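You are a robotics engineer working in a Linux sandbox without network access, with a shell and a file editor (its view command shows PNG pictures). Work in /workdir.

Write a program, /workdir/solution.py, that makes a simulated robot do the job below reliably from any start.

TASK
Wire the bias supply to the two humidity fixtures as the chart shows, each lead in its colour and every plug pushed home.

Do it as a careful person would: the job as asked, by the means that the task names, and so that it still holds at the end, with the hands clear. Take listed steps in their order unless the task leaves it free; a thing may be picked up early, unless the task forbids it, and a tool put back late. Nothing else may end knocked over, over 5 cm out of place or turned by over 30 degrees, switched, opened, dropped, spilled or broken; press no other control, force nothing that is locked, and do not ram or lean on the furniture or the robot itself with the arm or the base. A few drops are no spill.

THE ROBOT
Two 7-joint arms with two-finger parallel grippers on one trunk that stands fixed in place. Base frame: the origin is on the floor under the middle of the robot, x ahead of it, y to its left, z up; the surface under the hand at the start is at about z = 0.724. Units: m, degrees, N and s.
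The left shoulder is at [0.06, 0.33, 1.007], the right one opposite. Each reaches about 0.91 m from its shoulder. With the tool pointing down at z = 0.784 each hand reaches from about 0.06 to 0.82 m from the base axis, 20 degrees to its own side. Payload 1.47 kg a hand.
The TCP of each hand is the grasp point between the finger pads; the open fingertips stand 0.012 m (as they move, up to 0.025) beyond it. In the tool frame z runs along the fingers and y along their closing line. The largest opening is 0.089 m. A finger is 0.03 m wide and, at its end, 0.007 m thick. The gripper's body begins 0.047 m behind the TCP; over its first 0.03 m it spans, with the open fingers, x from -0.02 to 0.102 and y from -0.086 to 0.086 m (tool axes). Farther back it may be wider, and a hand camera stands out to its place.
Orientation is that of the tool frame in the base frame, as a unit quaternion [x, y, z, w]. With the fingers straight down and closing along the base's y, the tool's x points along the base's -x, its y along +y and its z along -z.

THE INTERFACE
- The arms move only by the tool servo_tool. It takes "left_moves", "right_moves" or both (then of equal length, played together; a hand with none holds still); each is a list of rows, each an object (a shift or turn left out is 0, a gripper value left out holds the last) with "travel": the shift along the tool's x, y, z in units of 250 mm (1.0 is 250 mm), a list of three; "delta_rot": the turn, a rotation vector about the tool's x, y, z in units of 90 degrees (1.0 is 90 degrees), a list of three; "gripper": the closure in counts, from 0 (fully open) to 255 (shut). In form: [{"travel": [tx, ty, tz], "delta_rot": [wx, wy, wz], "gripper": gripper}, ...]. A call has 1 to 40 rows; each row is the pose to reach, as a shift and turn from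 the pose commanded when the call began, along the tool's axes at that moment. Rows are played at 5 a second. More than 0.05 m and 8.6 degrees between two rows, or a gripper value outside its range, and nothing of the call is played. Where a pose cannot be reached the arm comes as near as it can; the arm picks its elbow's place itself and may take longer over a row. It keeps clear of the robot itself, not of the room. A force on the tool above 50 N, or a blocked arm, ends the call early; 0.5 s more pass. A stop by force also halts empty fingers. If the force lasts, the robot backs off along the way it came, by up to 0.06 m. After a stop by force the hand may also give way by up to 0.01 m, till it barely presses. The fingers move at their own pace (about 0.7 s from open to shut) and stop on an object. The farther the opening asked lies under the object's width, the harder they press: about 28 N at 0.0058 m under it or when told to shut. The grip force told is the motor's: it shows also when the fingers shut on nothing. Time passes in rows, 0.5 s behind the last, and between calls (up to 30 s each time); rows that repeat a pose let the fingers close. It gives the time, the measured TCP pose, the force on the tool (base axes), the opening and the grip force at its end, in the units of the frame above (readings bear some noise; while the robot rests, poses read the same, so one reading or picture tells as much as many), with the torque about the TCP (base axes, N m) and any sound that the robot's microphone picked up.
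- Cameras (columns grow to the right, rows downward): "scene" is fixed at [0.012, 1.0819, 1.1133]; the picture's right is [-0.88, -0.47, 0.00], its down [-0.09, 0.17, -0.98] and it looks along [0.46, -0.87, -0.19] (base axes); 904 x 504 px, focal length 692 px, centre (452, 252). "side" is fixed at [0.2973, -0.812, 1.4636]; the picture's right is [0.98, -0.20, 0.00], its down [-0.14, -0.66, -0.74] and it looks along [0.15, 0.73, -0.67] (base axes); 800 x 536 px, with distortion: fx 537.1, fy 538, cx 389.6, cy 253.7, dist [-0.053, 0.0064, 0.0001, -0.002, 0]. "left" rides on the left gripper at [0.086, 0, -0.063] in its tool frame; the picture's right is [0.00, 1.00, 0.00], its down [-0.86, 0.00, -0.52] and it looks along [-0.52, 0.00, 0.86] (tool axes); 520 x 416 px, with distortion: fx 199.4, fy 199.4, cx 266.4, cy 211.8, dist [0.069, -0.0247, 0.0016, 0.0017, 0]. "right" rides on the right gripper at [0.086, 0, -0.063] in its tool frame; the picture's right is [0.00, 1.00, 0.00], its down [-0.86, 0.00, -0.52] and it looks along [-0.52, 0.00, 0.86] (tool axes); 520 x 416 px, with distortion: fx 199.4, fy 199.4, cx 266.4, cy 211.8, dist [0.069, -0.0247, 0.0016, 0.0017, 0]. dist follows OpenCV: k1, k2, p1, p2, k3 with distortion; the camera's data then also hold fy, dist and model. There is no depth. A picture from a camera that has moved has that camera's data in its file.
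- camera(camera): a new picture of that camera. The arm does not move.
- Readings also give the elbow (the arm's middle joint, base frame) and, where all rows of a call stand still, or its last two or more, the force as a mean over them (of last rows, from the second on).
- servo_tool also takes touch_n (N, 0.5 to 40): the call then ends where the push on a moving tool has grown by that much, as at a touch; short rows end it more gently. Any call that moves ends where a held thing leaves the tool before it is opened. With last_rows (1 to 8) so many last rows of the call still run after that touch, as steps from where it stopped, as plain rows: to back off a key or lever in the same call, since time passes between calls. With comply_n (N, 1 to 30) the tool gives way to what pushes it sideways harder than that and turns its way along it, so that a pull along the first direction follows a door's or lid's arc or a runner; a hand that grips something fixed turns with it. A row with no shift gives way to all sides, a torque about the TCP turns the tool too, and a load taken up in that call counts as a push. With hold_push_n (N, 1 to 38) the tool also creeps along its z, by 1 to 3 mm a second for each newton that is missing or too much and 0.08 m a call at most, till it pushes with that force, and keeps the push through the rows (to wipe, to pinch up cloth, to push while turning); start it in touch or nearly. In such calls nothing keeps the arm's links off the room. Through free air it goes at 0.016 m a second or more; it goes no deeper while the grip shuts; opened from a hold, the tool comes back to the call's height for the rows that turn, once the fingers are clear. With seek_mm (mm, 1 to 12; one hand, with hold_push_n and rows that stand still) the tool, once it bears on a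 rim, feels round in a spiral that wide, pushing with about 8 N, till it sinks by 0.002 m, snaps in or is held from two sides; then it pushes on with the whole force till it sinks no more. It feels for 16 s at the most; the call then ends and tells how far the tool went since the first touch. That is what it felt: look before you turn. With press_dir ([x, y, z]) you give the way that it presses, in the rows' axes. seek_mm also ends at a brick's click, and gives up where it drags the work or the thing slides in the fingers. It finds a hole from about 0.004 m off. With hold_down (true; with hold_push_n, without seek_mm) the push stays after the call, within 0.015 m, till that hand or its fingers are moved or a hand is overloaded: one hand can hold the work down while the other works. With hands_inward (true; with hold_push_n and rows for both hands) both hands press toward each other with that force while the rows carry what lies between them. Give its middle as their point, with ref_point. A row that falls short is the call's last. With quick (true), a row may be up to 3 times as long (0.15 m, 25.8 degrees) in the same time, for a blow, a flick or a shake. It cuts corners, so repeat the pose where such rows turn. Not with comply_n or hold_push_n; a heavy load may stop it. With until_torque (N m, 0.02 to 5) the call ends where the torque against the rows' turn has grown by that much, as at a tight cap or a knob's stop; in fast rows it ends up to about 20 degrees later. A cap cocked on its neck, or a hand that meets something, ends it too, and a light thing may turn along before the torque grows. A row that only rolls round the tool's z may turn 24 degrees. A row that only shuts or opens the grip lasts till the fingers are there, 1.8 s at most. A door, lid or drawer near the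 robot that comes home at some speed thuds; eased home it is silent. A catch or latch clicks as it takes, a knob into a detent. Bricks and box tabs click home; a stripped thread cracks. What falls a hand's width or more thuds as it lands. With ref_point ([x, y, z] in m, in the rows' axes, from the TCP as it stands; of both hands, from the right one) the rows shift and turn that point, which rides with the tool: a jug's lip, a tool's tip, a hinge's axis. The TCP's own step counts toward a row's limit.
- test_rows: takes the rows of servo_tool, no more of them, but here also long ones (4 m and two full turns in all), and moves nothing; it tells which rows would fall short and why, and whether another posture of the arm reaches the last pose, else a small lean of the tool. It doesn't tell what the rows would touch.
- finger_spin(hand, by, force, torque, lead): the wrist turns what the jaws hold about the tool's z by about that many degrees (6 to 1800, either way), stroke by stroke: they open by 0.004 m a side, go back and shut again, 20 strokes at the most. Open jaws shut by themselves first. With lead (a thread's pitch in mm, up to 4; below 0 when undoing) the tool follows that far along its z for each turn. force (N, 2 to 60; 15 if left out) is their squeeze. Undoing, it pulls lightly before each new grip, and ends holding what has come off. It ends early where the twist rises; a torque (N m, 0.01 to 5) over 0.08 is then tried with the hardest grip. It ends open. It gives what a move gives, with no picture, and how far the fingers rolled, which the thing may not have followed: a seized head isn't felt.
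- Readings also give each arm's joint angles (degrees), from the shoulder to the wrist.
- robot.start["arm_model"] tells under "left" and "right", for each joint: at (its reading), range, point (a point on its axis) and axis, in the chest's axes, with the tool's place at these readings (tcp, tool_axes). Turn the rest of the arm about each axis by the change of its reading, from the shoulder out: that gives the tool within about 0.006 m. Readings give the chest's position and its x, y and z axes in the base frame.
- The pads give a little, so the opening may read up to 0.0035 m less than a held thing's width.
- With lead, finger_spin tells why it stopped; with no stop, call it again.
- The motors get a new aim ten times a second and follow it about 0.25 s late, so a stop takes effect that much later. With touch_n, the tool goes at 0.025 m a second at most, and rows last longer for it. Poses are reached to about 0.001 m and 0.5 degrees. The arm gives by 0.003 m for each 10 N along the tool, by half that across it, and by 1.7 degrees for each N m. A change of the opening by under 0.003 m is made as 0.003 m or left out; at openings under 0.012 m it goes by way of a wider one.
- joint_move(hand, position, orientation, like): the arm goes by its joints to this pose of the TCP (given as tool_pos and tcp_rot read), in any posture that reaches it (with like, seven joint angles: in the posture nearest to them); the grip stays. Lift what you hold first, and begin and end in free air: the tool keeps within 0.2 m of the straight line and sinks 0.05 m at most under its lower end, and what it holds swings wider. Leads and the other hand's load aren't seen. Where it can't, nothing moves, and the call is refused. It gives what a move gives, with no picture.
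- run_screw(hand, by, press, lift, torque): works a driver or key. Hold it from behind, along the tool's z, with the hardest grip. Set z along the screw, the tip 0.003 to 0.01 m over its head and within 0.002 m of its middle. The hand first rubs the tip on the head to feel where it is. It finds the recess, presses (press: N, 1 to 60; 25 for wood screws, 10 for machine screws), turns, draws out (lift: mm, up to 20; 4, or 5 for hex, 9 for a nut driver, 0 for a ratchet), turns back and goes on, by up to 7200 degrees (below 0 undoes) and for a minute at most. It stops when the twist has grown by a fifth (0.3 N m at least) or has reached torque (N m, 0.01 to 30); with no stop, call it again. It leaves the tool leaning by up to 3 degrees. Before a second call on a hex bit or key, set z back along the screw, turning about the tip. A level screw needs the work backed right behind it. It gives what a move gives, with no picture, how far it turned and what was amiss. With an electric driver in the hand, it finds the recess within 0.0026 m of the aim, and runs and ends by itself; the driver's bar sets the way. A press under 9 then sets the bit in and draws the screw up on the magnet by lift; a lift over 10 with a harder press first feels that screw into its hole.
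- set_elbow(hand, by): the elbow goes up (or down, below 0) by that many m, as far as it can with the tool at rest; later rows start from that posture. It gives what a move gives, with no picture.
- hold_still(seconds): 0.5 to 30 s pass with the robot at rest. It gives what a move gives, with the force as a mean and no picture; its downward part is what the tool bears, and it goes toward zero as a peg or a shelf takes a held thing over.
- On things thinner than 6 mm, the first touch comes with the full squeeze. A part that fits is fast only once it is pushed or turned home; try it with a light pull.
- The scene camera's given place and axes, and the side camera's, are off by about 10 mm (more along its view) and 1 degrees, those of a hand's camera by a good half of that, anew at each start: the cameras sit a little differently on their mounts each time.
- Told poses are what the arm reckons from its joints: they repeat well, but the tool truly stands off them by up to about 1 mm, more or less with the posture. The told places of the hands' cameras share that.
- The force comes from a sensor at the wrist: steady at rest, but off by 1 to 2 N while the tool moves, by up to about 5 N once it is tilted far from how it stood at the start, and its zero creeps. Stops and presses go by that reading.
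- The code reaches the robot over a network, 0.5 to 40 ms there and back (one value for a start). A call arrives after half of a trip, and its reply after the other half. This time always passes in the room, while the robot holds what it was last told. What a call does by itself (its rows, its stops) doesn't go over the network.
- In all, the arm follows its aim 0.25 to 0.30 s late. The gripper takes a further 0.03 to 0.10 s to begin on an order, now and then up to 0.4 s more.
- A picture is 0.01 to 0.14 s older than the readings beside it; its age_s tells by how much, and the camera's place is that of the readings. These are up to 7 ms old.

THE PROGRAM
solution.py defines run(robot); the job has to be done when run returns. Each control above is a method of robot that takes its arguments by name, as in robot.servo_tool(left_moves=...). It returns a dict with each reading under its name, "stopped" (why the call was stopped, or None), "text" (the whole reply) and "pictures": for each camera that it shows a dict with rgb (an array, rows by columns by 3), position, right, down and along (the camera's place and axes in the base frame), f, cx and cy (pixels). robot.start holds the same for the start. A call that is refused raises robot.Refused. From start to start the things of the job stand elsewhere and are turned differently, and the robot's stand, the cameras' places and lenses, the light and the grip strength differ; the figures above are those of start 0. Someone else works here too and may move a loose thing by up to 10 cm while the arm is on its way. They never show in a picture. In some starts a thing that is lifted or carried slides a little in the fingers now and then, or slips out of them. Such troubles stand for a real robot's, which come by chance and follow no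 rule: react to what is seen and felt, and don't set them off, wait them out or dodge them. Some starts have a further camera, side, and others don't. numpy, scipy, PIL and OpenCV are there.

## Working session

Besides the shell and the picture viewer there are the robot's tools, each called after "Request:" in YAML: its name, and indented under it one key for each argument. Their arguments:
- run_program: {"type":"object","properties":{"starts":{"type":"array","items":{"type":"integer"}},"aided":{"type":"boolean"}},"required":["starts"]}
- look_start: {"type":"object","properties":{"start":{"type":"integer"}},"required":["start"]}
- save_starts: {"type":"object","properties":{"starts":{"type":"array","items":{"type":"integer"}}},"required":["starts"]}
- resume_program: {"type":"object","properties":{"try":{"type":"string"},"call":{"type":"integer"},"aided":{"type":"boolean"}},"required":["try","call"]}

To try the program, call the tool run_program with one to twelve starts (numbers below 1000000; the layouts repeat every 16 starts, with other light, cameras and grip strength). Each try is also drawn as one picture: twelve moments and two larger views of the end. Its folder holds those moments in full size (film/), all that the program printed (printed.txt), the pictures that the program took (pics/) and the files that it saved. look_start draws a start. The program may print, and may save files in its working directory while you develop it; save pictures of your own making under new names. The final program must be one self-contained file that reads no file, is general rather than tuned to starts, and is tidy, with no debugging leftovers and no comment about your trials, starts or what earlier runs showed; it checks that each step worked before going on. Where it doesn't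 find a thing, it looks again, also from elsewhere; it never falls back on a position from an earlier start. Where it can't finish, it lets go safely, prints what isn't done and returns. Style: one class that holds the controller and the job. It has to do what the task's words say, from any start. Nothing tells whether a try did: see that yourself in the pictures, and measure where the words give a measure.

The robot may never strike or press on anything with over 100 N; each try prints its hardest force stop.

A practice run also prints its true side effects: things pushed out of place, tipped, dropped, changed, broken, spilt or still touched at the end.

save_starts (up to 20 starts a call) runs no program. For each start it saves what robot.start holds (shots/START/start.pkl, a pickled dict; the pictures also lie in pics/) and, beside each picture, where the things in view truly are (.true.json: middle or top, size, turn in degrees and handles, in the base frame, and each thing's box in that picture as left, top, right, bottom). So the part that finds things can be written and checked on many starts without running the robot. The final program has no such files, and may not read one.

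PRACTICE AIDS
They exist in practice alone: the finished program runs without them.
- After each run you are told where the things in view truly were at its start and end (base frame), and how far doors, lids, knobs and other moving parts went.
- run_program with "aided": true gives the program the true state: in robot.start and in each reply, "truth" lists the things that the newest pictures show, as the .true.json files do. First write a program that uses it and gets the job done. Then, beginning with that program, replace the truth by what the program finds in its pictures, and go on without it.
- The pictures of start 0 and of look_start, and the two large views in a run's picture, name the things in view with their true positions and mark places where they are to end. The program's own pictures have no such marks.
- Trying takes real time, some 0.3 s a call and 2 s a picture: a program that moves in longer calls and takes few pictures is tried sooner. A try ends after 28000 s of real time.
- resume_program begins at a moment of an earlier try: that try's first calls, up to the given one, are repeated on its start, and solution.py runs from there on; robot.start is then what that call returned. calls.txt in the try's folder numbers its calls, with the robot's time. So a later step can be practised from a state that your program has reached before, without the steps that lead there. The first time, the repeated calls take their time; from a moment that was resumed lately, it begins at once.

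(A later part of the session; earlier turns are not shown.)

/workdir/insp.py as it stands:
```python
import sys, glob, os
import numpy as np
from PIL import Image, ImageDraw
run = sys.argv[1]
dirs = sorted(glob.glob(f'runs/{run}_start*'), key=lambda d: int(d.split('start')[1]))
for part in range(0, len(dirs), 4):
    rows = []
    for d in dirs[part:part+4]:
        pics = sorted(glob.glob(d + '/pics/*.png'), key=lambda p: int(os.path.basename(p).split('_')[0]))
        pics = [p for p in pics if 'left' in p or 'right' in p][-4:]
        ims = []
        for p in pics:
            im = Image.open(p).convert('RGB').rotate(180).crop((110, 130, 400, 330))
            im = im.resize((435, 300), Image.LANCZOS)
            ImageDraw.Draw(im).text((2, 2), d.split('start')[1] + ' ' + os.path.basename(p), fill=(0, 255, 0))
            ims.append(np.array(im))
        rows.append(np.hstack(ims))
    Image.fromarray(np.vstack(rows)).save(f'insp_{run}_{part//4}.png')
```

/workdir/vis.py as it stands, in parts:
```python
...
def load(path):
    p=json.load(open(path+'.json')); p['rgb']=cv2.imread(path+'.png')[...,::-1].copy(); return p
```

Request:
run_program:
  starts: [60068,60204,60221,60238,60255,70004,70025,70043,70053,70067,70088,70106]

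```text
start 60068: the program ran to its end; ended at 1035 s after 580 calls; force stops 0; side effects: none; picture: runs/029_start60068/film.png
truly, at the start (base frame, m): red test lead middle [0.346, 0.328, 0.718]; red banana plug middle [0.467, 0.317, 0.722], turned -109.0 degrees; red banana plug middle [0.448, 0.264, 0.722], turned -109.0 degrees; black test lead middle [0.397, 0.03, 0.718]; black banana plug middle [0.502, 0.1, 0.722], turned -69.0 degrees; black banana plug middle [0.522, 0.048, 0.722], turned -69.0 degrees; yellow test lead middle [0.354, 0.174, 0.718]; yellow banana plug middle [0.476, 0.197, 0.722], turned -92.0 degrees; yellow banana plug middle [0.474, 0.141, 0.722], turned -93.0 degrees; blue test lead middle [0.458, -0.045, 0.718]; blue banana plug middle [0.569, 0.006, 0.722], turned -79.0 degrees; blue banana plug middle [0.579, -0.049, 0.722], turned -79.0 degrees; yellow test lead middle [0.419, -0.385, 0.718]; yellow banana plug middle [0.511, -0.306, 0.722], turned -62.0 degrees; yellow banana plug middle [0.535, -0.357, 0.722], turned -58.0 degrees; blue test lead middle [0.51, -0.362, 0.719]
truly, at the end (base frame, m): red test lead middle [0.509, 0.144, 0.74]; red banana plug middle [0.603, 0.246, 0.758], turned -83.0 degrees; red banana plug middle [0.626, 0.054, 0.757], turned -82.0 degrees; black test lead middle [0.507, 0.102, 0.734]; black banana plug middle [0.607, 0.21, 0.758], turned -83.0 degrees; black banana plug middle [0.631, 0.019, 0.758], turned -83.0 degrees; yellow test lead middle [0.534, 0.031, 0.737]; yellow banana plug middle [0.612, 0.174, 0.758], turned -83.0 degrees; yellow banana plug middle [0.644, -0.089, 0.758], turned -83.0 degrees; blue test lead middle [0.542, -0.004, 0.737];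 blue banana plug middle [0.616, 0.139, 0.758], turned -83.0 degrees; blue banana plug middle [0.649, -0.124, 0.758], turned -83.0 degrees; yellow test lead middle [0.561, -0.16, 0.742]; yellow banana plug middle [0.635, -0.017, 0.758], turned -83.0 degrees; yellow banana plug middle [0.668, -0.28, 0.758], turned -83.0 degrees; blue test lead middle [0.558, -0.203, 0.74]
Lost the grip on the black plug for jack B4.

start 60204: the program ran to its end; ended at 928 s after 560 calls; force stops 0; side effects: none; picture: runs/029_start60204/film.png
truly, at the start (base frame, m): red test lead middle [0.44, 0.354, 0.73]; red banana plug middle [0.56, 0.336, 0.733], turned -112.0 degrees; red banana plug middle [0.539, 0.284, 0.733], turned -112.0 degrees; black test lead middle [0.383, 0.066, 0.731]; black banana plug middle [0.507, 0.094, 0.733], turned -90.0 degrees; black banana plug middle [0.507, 0.036, 0.733], turned -93.0 degrees; yellow test lead middle [0.396, 0.126, 0.73]; yellow banana plug middle [0.493, 0.204, 0.733], turned -64.0 degrees; yellow banana plug middle [0.517, 0.154, 0.733], turned -67.0 degrees; blue test lead middle [0.426, -0.079, 0.73]; blue banana plug middle [0.528, -0.012, 0.733], turned -70.0 degrees; blue banana plug middle [0.546, -0.065, 0.733], turned -70.0 degrees; yellow test lead middle [0.478, -0.384, 0.731]; yellow banana plug middle [0.578, -0.316, 0.733], turned -67.0 degrees; yellow banana plug middle [0.598, -0.368, 0.733], turned -72.0 degrees; blue test lead middle [0.468, -0.257, 0.73]
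truly, at the end (base frame, m): red test lead middle [0.491, 0.123, 0.75]; red banana plug middle [0.582, 0.235, 0.769], turned -81.0 degrees; red banana plug middle [0.61, 0.044, 0.769], turned -82.0 degrees; black test lead middle [0.5, 0.071, 0.746]; black banana plug middle [0.587, 0.199, 0.769], turned -81.0 degrees; black banana plug middle [0.615, 0.009, 0.769], turned -82.0 degrees; yellow test lead middle [0.521, 0.023, 0.747]; yellow banana plug middle [0.592, 0.164, 0.769], turned -81.0 degrees; yellow banana plug middle [0.631, -0.098, 0.769], turned -82.0 degrees; blue test lead middle [0.527, -0.016, 0.747]; blue banana plug middle [0.598, 0.128, 0.769], turned -81.0 degrees; blue banana plug middle [0.637, -0.134, 0.769], turned -82.0 degrees; yellow test lead middle [0.552, -0.168, 0.751]; yellow banana plug middle [0.621, -0.027, 0.769], turned -81.0 degrees; yellow banana plug middle [0.66, -0.289, 0.769], turned -82.0 degrees; blue test lead middle [0.547, -0.209, 0.747]

start 60221: the program ran to its end; ended at 973 s after 589 calls; force stops 0; side effects: none; picture: runs/029_start60221/film.png
truly, at the start (base frame, m): red test lead middle [0.376, 0.27, 0.722]; red banana plug middle [0.476, 0.34, 0.726], turned -69.0 degrees; red banana plug middle [0.496, 0.287, 0.726], turned -69.0 degrees; black test lead middle [0.386, -0.011, 0.722]; black banana plug middle [0.487, 0.066, 0.726], turned -65.0 degrees; black banana plug middle [0.51, 0.015, 0.726], turned -65.0 degrees; yellow test lead middle [0.439, 0.095, 0.722]; yellow banana plug middle [0.538, 0.17, 0.726], turned -66.0 degrees; yellow banana plug middle [0.56, 0.119, 0.726], turned -66.0 degrees; blue test lead middle [0.434, -0.107, 0.722]; blue banana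 plug middle [0.525, -0.026, 0.726], turned -62.0 degrees; blue banana plug middle [0.551, -0.076, 0.726], turned -59.0 degrees; yellow test lead middle [0.503, -0.439, 0.722]; yellow banana plug middle [0.569, -0.338, 0.726], turned -47.0 degrees; yellow banana plug middle [0.608, -0.379, 0.726], turned -47.0 degrees; blue test lead middle [0.5, -0.331, 0.722]
truly, at the end (base frame, m): red test lead middle [0.492, 0.118, 0.742]; red banana plug middle [0.574, 0.235, 0.762], turned -77.0 degrees; red banana plug middle [0.618, 0.048, 0.762], turned -77.0 degrees; black test lead middle [0.494, 0.081, 0.738]; black banana plug middle [0.582, 0.2, 0.761], turned -77.0 degrees; black banana plug middle [0.626, 0.013, 0.762], turned -77.0 degrees; yellow test lead middle [0.527, 0.014, 0.744]; yellow banana plug middle [0.59, 0.165, 0.762], turned -77.0 degrees; yellow banana plug middle [0.651, -0.093, 0.762], turned -77.0 degrees; blue test lead middle [0.54, -0.02, 0.744]; blue banana plug middle [0.599, 0.13, 0.762], turned -77.0 degrees; blue banana plug middle [0.659, -0.128, 0.762], turned -77.0 degrees; yellow test lead middle [0.597, -0.165, 0.75]; yellow banana plug middle [0.635, -0.023, 0.762], turned 103.0 degrees; yellow banana plug middle [0.695, -0.28, 0.762], turned 103.0 degrees; blue test lead middle [0.577, -0.209, 0.737]

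start 60238: the program ran to its end; ended at 1044 s after 641 calls; force stops 0; side effects: none; picture: runs/029_start60238/film.png
truly, at the start (base frame, m): red test lead middle [0.474, 0.348, 0.726]; red banana plug middle [0.589, 0.387, 0.73], turned -85.0 degrees; red banana plug middle [0.594, 0.331, 0.73], turned -85.0 degrees; black test lead middle [0.383, 0.138, 0.726]; black banana plug middle [0.509, 0.121, 0.73], turned -110.0 degrees; black banana plug middle [0.49, 0.069, 0.73], turned -110.0 degrees; yellow test lead middle [0.416, 0.211, 0.726]; yellow banana plug middle [0.537, 0.237, 0.73], turned -91.0 degrees; yellow banana plug middle [0.536, 0.181, 0.73], turned -91.0 degrees; blue test lead middle [0.403, 0.009, 0.726]; blue banana plug middle [0.523, 0.027, 0.73], turned -95.0 degrees; blue banana plug middle [0.518, -0.029, 0.73], turned -95.0 degrees; yellow test lead middle [0.318, -0.349, 0.726]; yellow banana plug middle [0.416, -0.28, 0.73], turned -68.0 degrees; yellow banana plug middle [0.437, -0.332, 0.73], turned -68.0 degrees; blue test lead middle [0.326, -0.169, 0.726]
truly, at the end (base frame, m): red test lead middle [0.477, 0.163, 0.747]; red banana plug middle [0.588, 0.254, 0.766], turned -93.0 degrees; red banana plug middle [0.579, 0.062, 0.766], turned -93.0 degrees; black test lead middle [0.47, 0.128, 0.741]; black banana plug middle [0.587, 0.218, 0.766], turned -93.0 degrees; black banana plug middle [0.577, 0.026, 0.766], turned -93.0 degrees; yellow test lead middle [0.482, 0.054, 0.748]; yellow banana plug middle [0.585, 0.182, 0.766], turned -93.0 degrees; yellow banana plug middle [0.572, -0.082, 0.766], turned -93.0 degrees; blue test lead middle [0.488, 0.017, 0.747]; blue banana plug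 middle [0.583, 0.146, 0.766], turned -93.0 degrees; blue banana plug middle [0.57, -0.118, 0.766], turned -93.0 degrees; yellow test lead middle [0.478, -0.139, 0.749]; yellow banana plug middle [0.575, -0.01, 0.766], turned -93.0 degrees; yellow banana plug middle [0.562, -0.275, 0.766], turned -93.0 degrees; blue test lead middle [0.468, -0.174, 0.744]

start 60255: the program ran to its end; ended at 820 s after 495 calls; force stops 0; side effects: none; picture: runs/029_start60255/film.png
truly, at the start (base frame, m): red test lead middle [0.349, 0.084, 0.727]; red banana plug middle [0.467, 0.11, 0.731], turned -91.0 degrees; red banana plug middle [0.466, 0.053, 0.732], turned -91.0 degrees; black test lead middle [0.438, -0.042, 0.728]; black banana plug middle [0.564, -0.027, 0.731], turned -96.0 degrees; black banana plug middle [0.558, -0.083, 0.731], turned -96.0 degrees; yellow test lead middle [0.464, 0.037, 0.728]; yellow banana plug middle [0.573, 0.095, 0.731], turned -75.0 degrees; yellow banana plug middle [0.588, 0.041, 0.731], turned -75.0 degrees; blue test lead middle [0.426, -0.131, 0.728]; blue banana plug middle [0.547, -0.128, 0.731], turned -102.0 degrees; blue banana plug middle [0.536, -0.183, 0.731], turned -102.0 degrees; yellow test lead middle [0.395, -0.478, 0.728]; yellow banana plug middle [0.507, -0.436, 0.731], turned -83.0 degrees; yellow banana plug middle [0.515, -0.491, 0.731], turned -83.0 degrees; blue test lead middle [0.402, -0.361, 0.728]
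truly, at the end (base frame, m): red test lead middle [0.532, 0.012, 0.748]; red banana plug middle [0.645, 0.1, 0.767], turned -95.0 degrees; red banana plug middle [0.63, -0.093, 0.767], turned -95.0 degrees; black test lead middle [0.523, -0.027, 0.742]; black banana plug middle [0.642, 0.064, 0.767], turned -94.0 degrees; black banana plug middle [0.627, -0.129, 0.767], turned -95.0 degrees; yellow test lead middle [0.535, -0.096, 0.747]; yellow banana plug middle [0.64, 0.028, 0.767], turned -94.0 degrees; yellow banana plug middle [0.619, -0.236, 0.767], turned -95.0 degrees; blue test lead middle [0.535, -0.134, 0.747]; blue banana plug middle [0.637, -0.008, 0.767], turned -94.0 degrees; blue banana plug middle [0.616, -0.272, 0.767], turned -95.0 degrees; yellow test lead middle [0.523, -0.291, 0.751]; yellow banana plug middle [0.625, -0.164, 0.767], turned -94.0 degrees; yellow banana plug middle [0.604, -0.429, 0.767], turned -95.0 degrees; blue test lead middle [0.512, -0.325, 0.746]

start 70004: the program ran to its end; ended at 999 s after 567 calls; force stops 0; side effects: none; picture: runs/029_start70004/film.png
truly, at the start (base frame, m): red test lead middle [0.346, 0.328, 0.72]; red banana plug middle [0.467, 0.317, 0.723], turned -109.0 degrees; red banana plug middle [0.448, 0.264, 0.723], turned -109.0 degrees; black test lead middle [0.397, 0.03, 0.72]; black banana plug middle [0.502, 0.1, 0.723], turned -69.0 degrees; black banana plug middle [0.522, 0.048, 0.723], turned -69.0 degrees; yellow test lead middle [0.354, 0.174, 0.72]; yellow banana plug middle [0.476, 0.197, 0.723], turned -92.0 degrees; yellow banana plug middle [0.474, 0.141, 0.723], turned -93.0 degrees; blue test lead middle [0.458, -0.045, 0.72]; blue banana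 plug middle [0.569, 0.006, 0.723], turned -79.0 degrees; blue banana plug middle [0.579, -0.049, 0.723], turned -79.0 degrees; yellow test lead middle [0.419, -0.385, 0.72]; yellow banana plug middle [0.511, -0.306, 0.723], turned -62.0 degrees; yellow banana plug middle [0.535, -0.357, 0.723], turned -58.0 degrees; blue test lead middle [0.51, -0.362, 0.721]
truly, at the end (base frame, m): red test lead middle [0.509, 0.144, 0.741]; red banana plug middle [0.603, 0.246, 0.759], turned -83.0 degrees; red banana plug middle [0.627, 0.054, 0.759], turned -83.0 degrees; black test lead middle [0.508, 0.1, 0.736]; black banana plug middle [0.607, 0.21, 0.759], turned -83.0 degrees; black banana plug middle [0.631, 0.019, 0.759], turned -83.0 degrees; yellow test lead middle [0.534, 0.031, 0.739]; yellow banana plug middle [0.612, 0.174, 0.759], turned -83.0 degrees; yellow banana plug middle [0.644, -0.089, 0.759], turned -83.0 degrees; blue test lead middle [0.542, -0.004, 0.738]; blue banana plug middle [0.616, 0.139, 0.759], turned -83.0 degrees; blue banana plug middle [0.649, -0.124, 0.759], turned -83.0 degrees; yellow test lead middle [0.562, -0.162, 0.742]; yellow banana plug middle [0.635, -0.017, 0.759], turned -83.0 degrees; yellow banana plug middle [0.668, -0.28, 0.759], turned -83.0 degrees; blue test lead middle [0.556, -0.199, 0.74]

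start 70025: the program ran to its end; ended at 973 s after 588 calls; force stops 0; side effects: none; picture: runs/029_start70025/film.png
truly, at the start (base frame, m): red test lead middle [0.587, 0.25, 0.731]; red banana plug middle [0.685, 0.32, 0.734], turned -68.0 degrees; red banana plug middle [0.706, 0.269, 0.734], turned -68.0 degrees; black test lead middle [0.427, 0.047, 0.731]; black banana plug middle [0.568, 0.072, 0.734], turned -88.0 degrees; black banana plug middle [0.528, 0.027, 0.734], turned -75.0 degrees; yellow test lead middle [0.488, 0.253, 0.731]; yellow banana plug middle [0.595, 0.189, 0.734], turned -131.0 degrees; yellow banana plug middle [0.556, 0.15, 0.734], turned -134.0 degrees; blue test lead middle [0.423, -0.012, 0.731]; blue banana plug middle [0.543, -0.026, 0.734], turned -108.0 degrees; blue banana plug middle [0.525, -0.077, 0.734], turned -110.0 degrees; yellow test lead middle [0.304, -0.295, 0.73]; yellow banana plug middle [0.413, -0.241, 0.734], turned -77.0 degrees; yellow banana plug middle [0.425, -0.296, 0.734], turned -77.0 degrees; blue test lead middle [0.402, -0.233, 0.733]
truly, at the end (base frame, m): red test lead middle [0.563, 0.123, 0.751]; red banana plug middle [0.683, 0.203, 0.77], turned -99.0 degrees; red banana plug middle [0.653, 0.012, 0.77], turned -99.0 degrees; black test lead middle [0.552, 0.092, 0.747]; black banana plug middle [0.677, 0.167, 0.77], turned -99.0 degrees; black banana plug middle [0.648, -0.023, 0.77], turned -99.0 degrees; yellow test lead middle [0.557, 0.015, 0.749]; yellow banana plug middle [0.672, 0.132, 0.77], turned -99.0 degrees; yellow banana plug middle [0.631, -0.13, 0.77], turned -99.0 degrees; blue test lead middle [0.557, -0.019, 0.749]; blue banana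 plug middle [0.666, 0.096, 0.77], turned -99.0 degrees; blue banana plug middle [0.626, -0.166, 0.77], turned -99.0 degrees; yellow test lead middle [0.533, -0.177, 0.749]; yellow banana plug middle [0.642, -0.059, 0.77], turned -99.0 degrees; yellow banana plug middle [0.601, -0.321, 0.77], turned -99.0 degrees; blue test lead middle [0.521, -0.217, 0.75]

start 70043: the program ran to its end; ended at 897 s after 548 calls; force stops 0; side effects: none; picture: runs/029_start70043/film.png
truly, at the start (base frame, m): red test lead middle [0.408, 0.33, 0.726]; red banana plug middle [0.529, 0.322, 0.73], turned -107.0 degrees; red banana plug middle [0.513, 0.269, 0.73], turned -107.0 degrees; black test lead middle [0.445, 0.009, 0.726]; black banana plug middle [0.546, 0.085, 0.73], turned -66.0 degrees; black banana plug middle [0.569, 0.034, 0.73], turned -66.0 degrees; yellow test lead middle [0.432, 0.164, 0.726]; yellow banana plug middle [0.545, 0.214, 0.73], turned -79.0 degrees; yellow banana plug middle [0.556, 0.159, 0.73], turned -79.0 degrees; blue test lead middle [0.493, -0.065, 0.726]; blue banana plug middle [0.602, -0.012, 0.73], turned -78.0 degrees; blue banana plug middle [0.614, -0.067, 0.73], turned -78.0 degrees; yellow test lead middle [0.544, -0.38, 0.727]; yellow banana plug middle [0.633, -0.299, 0.73], turned -65.0 degrees; yellow banana plug middle [0.66, -0.349, 0.73], turned -65.0 degrees; blue test lead middle [0.54, -0.221, 0.726]
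truly, at the end (base frame, m): red test lead middle [0.555, 0.142, 0.744]; red banana plug middle [0.644, 0.254, 0.766], turned -81.0 degrees; red banana plug middle [0.676, 0.064, 0.766], turned -81.0 degrees; black test lead middle [0.556, 0.099, 0.743]; black banana plug middle [0.65, 0.218, 0.766], turned -80.0 degrees; black banana plug middle [0.682, 0.028, 0.766], turned -81.0 degrees; yellow test lead middle [0.583, 0.036, 0.747]; yellow banana plug middle [0.656, 0.183, 0.766], turned -80.0 degrees; yellow banana plug middle [0.699, -0.078, 0.765], turned -81.0 degrees; blue test lead middle [0.593, 0.002, 0.746]; blue banana plug middle [0.662, 0.147, 0.766], turned -80.0 degrees; blue banana plug middle [0.705, -0.114, 0.765], turned -81.0 degrees; yellow test lead middle [0.619, -0.155, 0.751]; yellow banana plug middle [0.687, -0.007, 0.766], turned -81.0 degrees; yellow banana plug middle [0.731, -0.269, 0.766], turned -81.0 degrees; blue test lead middle [0.616, -0.192, 0.744]

start 70053: the program ran to its end; ended at 962 s after 563 calls; force stops 0; side effects: none; picture: runs/029_start70053/film.png
truly, at the start (base frame, m): red test lead middle [0.461, 0.24, 0.729]; red banana plug middle [0.582, 0.23, 0.732], turned -108.0 degrees; red banana plug middle [0.565, 0.177, 0.732], turned -108.0 degrees; black test lead middle [0.498, 0.057, 0.729]; black banana plug middle [0.622, 0.084, 0.732], turned -91.0 degrees; black banana plug middle [0.621, 0.028, 0.732], turned -91.0 degrees; yellow test lead middle [0.549, 0.21, 0.73]; yellow banana plug middle [0.673, 0.208, 0.732], turned -108.0 degrees; yellow banana plug middle [0.656, 0.155, 0.732], turned -108.0 degrees; blue test lead middle [0.519, -0.025, 0.729]; blue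 banana plug middle [0.64, -0.026, 0.732], turned -104.0 degrees; blue banana plug middle [0.626, -0.08, 0.732], turned -104.0 degrees; yellow test lead middle [0.414, -0.298, 0.729]; yellow banana plug middle [0.535, -0.299, 0.732], turned -104.0 degrees; yellow banana plug middle [0.521, -0.354, 0.732], turned -104.0 degrees; blue test lead middle [0.421, -0.195, 0.729]
truly, at the end (base frame, m): red test lead middle [0.6, 0.136, 0.749]; red banana plug middle [0.722, 0.21, 0.768], turned -100.0 degrees; red banana plug middle [0.687, 0.02, 0.768], turned -100.0 degrees; black test lead middle [0.587, 0.099, 0.744]; black banana plug middle [0.716, 0.175, 0.768], turned -100.0 degrees; black banana plug middle [0.681, -0.015, 0.768], turned -100.0 degrees; yellow test lead middle [0.615, 0.02, 0.758]; yellow banana plug middle [0.662, -0.121, 0.768], turned -101.0 degrees; yellow banana plug middle [0.709, 0.139, 0.768], turned -100.0 degrees; blue test lead middle [0.59, -0.01, 0.747]; blue banana plug middle [0.703, 0.104, 0.768], turned -100.0 degrees; blue banana plug middle [0.656, -0.157, 0.768], turned -100.0 degrees; yellow test lead middle [0.561, -0.166, 0.753]; yellow banana plug middle [0.675, -0.051, 0.768], turned -100.0 degrees; yellow banana plug middle [0.628, -0.311, 0.768], turned -100.0 degrees; blue test lead middle [0.546, -0.199, 0.748]

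start 70067: the program ran to its end; ended at 933 s after 568 calls; force stops 0; side effects: none; picture: runs/029_start70067/film.png
truly, at the start (base frame, m): red test lead middle [0.389, 0.303, 0.716]; red banana plug middle [0.498, 0.355, 0.72], turned -78.0 degrees; red banana plug middle [0.51, 0.3, 0.72], turned -78.0 degrees; black test lead middle [0.322, 0.011, 0.717]; black banana plug middle [0.431, 0.085, 0.72], turned -68.0 degrees; black banana plug middle [0.441, 0.03, 0.72], turned -69.0 degrees; yellow test lead middle [0.279, 0.117, 0.716]; yellow banana plug middle [0.387, 0.178, 0.72], turned -73.0 degrees; yellow banana plug middle [0.403, 0.125, 0.72], turned -73.0 degrees; blue test lead middle [0.339, -0.055, 0.717]; blue banana plug middle [0.447, -0.018, 0.72], turned -84.0 degrees; blue banana plug middle [0.465, -0.069, 0.72], turned -84.0 degrees; yellow test lead middle [0.321, -0.294, 0.716]; yellow banana plug middle [0.441, -0.301, 0.72], turned -106.0 degrees; yellow banana plug middle [0.426, -0.355, 0.72], turned -106.0 degrees; blue test lead middle [0.428, -0.283, 0.717]
truly, at the end (base frame, m): red test lead middle [0.439, 0.137, 0.732]; red banana plug middle [0.534, 0.243, 0.756], turned -84.0 degrees; red banana plug middle [0.552, 0.051, 0.755], turned -85.0 degrees; black test lead middle [0.45, 0.103, 0.737]; black banana plug middle [0.556, 0.015, 0.756], turned -85.0 degrees; black banana plug middle [0.538, 0.207, 0.756], turned -84.0 degrees; yellow test lead middle [0.46, 0.029, 0.734]; yellow banana plug middle [0.541, 0.171, 0.755], turned -84.0 degrees; yellow banana plug middle [0.566, -0.092, 0.756], turned -85.0 degrees; blue test lead middle [0.466, -0.005, 0.733]; blue banana plug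 middle [0.544, 0.135, 0.756], turned -84.0 degrees; blue banana plug middle [0.569, -0.128, 0.756], turned -85.0 degrees; yellow test lead middle [0.481, -0.163, 0.736]; yellow banana plug middle [0.559, -0.021, 0.755], turned -84.0 degrees; yellow banana plug middle [0.584, -0.285, 0.756], turned -85.0 degrees; blue test lead middle [0.475, -0.197, 0.736]

start 70088: the program ran to its end; ended at 917 s after 528 calls; force stops 0; side effects: none; picture: runs/029_start70088/film.png
truly, at the start (base frame, m): red test lead middle [0.612, 0.275, 0.713]; red banana plug middle [0.732, 0.261, 0.717], turned -110.0 degrees; red banana plug middle [0.713, 0.209, 0.717], turned -110.0 degrees; black test lead middle [0.437, 0.046, 0.713]; black banana plug middle [0.559, 0.006, 0.717], turned -123.0 degrees; black banana plug middle [0.528, -0.041, 0.717], turned -123.0 degrees; yellow test lead middle [0.398, 0.139, 0.713]; yellow banana plug middle [0.517, 0.107, 0.717], turned -118.0 degrees; yellow banana plug middle [0.491, 0.058, 0.717], turned -118.0 degrees; blue test lead middle [0.404, -0.122, 0.714]; blue banana plug middle [0.521, -0.088, 0.717], turned -88.0 degrees; blue banana plug middle [0.523, -0.144, 0.717], turned -91.0 degrees; yellow test lead middle [0.286, -0.38, 0.713]; yellow banana plug middle [0.403, -0.351, 0.717], turned -89.0 degrees; yellow banana plug middle [0.404, -0.407, 0.717], turned -89.0 degrees; blue test lead middle [0.327, -0.251, 0.713]
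truly, at the end (base frame, m): red test lead middle [0.535, 0.059, 0.732]; red banana plug middle [0.659, 0.133, 0.753], turned -102.0 degrees; red banana plug middle [0.62, -0.056, 0.753], turned -102.0 degrees; black test lead middle [0.522, 0.024, 0.729]; black banana plug middle [0.652, 0.098, 0.753], turned -102.0 degrees; black banana plug middle [0.613, -0.091, 0.753], turned -102.0 degrees; yellow test lead middle [0.525, -0.045, 0.732]; yellow banana plug middle [0.645, 0.063, 0.753], turned -102.0 degrees; yellow banana plug middle [0.591, -0.197, 0.752], turned -102.0 degrees; blue test lead middle [0.521, -0.083, 0.735]; blue banana plug middle [0.637, 0.028, 0.753], turned -102.0 degrees; blue banana plug middle [0.583, -0.232, 0.753], turned -102.0 degrees; yellow test lead middle [0.49, -0.237, 0.733]; yellow banana plug middle [0.605, -0.126, 0.752], turned -101.0 degrees; yellow banana plug middle [0.552, -0.386, 0.753], turned -102.0 degrees; blue test lead middle [0.474, -0.272, 0.73]

start 70106: the program ran to its end; ended at 868 s after 516 calls; force stops 0; side effects: none; picture: runs/029_start70106/film.png
truly, at the start (base frame, m): red test lead middle [0.394, 0.204, 0.729]; red banana plug middle [0.507, 0.247, 0.732], turned -83.0 degrees; red banana plug middle [0.515, 0.191, 0.732], turned -83.0 degrees; black test lead middle [0.42, 0.012, 0.729]; black banana plug middle [0.547, 0.007, 0.732], turned -103.0 degrees; black banana plug middle [0.532, -0.047, 0.732], turned -105.0 degrees; yellow test lead middle [0.41, 0.099, 0.729]; yellow banana plug middle [0.53, 0.134, 0.732], turned -82.0 degrees; yellow banana plug middle [0.53, 0.078, 0.732], turned -91.0 degrees; blue test lead middle [0.346, -0.087, 0.729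]; blue banana plug middle [0.467, -0.082, 0.732], turned -101.0 degrees; blue banana plug middle [0.456, -0.137, 0.732], turned -101.0 degrees; yellow test lead middle [0.286, -0.41, 0.729]; yellow banana plug middle [0.401, -0.401, 0.732], turned -99.0 degrees; yellow banana plug middle [0.402, -0.455, 0.732], turned -101.0 degrees; blue test lead middle [0.335, -0.34, 0.729]
truly, at the end (base frame, m): red test lead middle [0.488, 0.059, 0.749]; red banana plug middle [0.609, 0.138, 0.768], turned -99.0 degrees; red banana plug middle [0.578, -0.053, 0.768], turned -99.0 degrees; black test lead middle [0.478, 0.026, 0.744]; black banana plug middle [0.604, 0.102, 0.768], turned -99.0 degrees; black banana plug middle [0.573, -0.088, 0.768], turned -99.0 degrees; yellow test lead middle [0.482, -0.049, 0.748]; yellow banana plug middle [0.598, 0.067, 0.768], turned -99.0 degrees; yellow banana plug middle [0.555, -0.195, 0.768], turned -100.0 degrees; blue test lead middle [0.481, -0.085, 0.748]; blue banana plug middle [0.592, 0.031, 0.768], turned -99.0 degrees; blue banana plug middle [0.55, -0.23, 0.768], turned -100.0 degrees; yellow test lead middle [0.455, -0.24, 0.751]; yellow banana plug middle [0.567, -0.124, 0.768], turned -99.0 degrees; yellow banana plug middle [0.525, -0.385, 0.768], turned -100.0 degrees; blue test lead middle [0.441, -0.272, 0.748]
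```

```bash
cd /workdir && for d in runs/029_*; do echo "== $d: $(cat $d/printed.txt)"; done; python insp.py 029; cmp solution.py runs/029_start70106/solution.py && echo "solution.py is the one that ran"
cat > cnt.py <<'EOF'
# counts the looks at a held plug (one before each push) in each try
import sys, glob, json, os
import numpy as np
for d in sorted(glob.glob(f'runs/{sys.argv[1]}_start*')):
    js = sorted(glob.glob(d + '/pics/*.json'), key=lambda p: int(os.path.basename(p).split('_')[0]))
    js = [p for p in js if ('left' in p or 'right' in p) and 'true' not in p]
    P = np.array([json.load(open(p))['position'] for p in js])
    low = P[:, 2] < P[:, 2].min() + 0.035
    Q = P[low]
    names = [os.path.basename(p)[:-5] for p, l in zip(js, low) if l]
    rep = [names[i] for i in range(len(Q)) if any(np.linalg.norm(Q[i, :2] - Q[j, :2]) < 0.022 for j in range(i))]
    print(d, 'pushes', low.sum(), 'repeats', rep)
EOF
python cnt.py 029; python cnt.py 028
```

```text
== runs/029_start60068: Lost the grip on the black plug for jack B4.
== runs/029_start60204: 
== runs/029_start60221: 
== runs/029_start60238: 
== runs/029_start60255: 
== runs/029_start70004: 
== runs/029_start70025: 
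== runs/029_start70043: 
== runs/029_start70053: 
== runs/029_start70067: 
== runs/029_start70088: 
== runs/029_start70106: 
solution.py is the one that ran
runs/029_start60068 pushes 17 repeats ['587_right']
runs/029_start60204 pushes 17 repeats ['569_right']
runs/029_start60221 pushes 17 repeats ['623_right']
runs/029_start60238 pushes 17 repeats ['524_left']
runs/029_start60255 pushes 16 repeats []
runs/029_start70004 pushes 16 repeats []
runs/029_start70025 pushes 17 repeats ['382_right']
runs/029_start70043 pushes 16 repeats []
runs/029_start70053 pushes 16 repeats []
runs/029_start70067 pushes 16 repeats []
runs/029_start70088 pushes 16 repeats []
runs/029_start70106 pushes 18 repeats ['489_right', '495_right']
runs/028_start60000 pushes 16 repeats []
runs/028_start60017 pushes 16 repeats []
runs/028_start60034 pushes 17 repeats ['187_right']
runs/028_start60051 pushes 16 repeats []
runs/028_start60068 pushes 21 repeats ['609_right', '665_right', '813_right', '853_right', '1053_right']
runs/028_start60085 pushes 16 repeats []
runs/028_start60102 pushes 16 repeats []
runs/028_start60119 pushes 16 repeats []
runs/028_start60136 pushes 16 repeats []
runs/028_start60153 pushes 18 repeats ['312_right', '458_right']
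runs/028_start60170 pushes 16 repeats []
runs/028_start60187 pushes 18 repeats ['240_left', '584_right']
```

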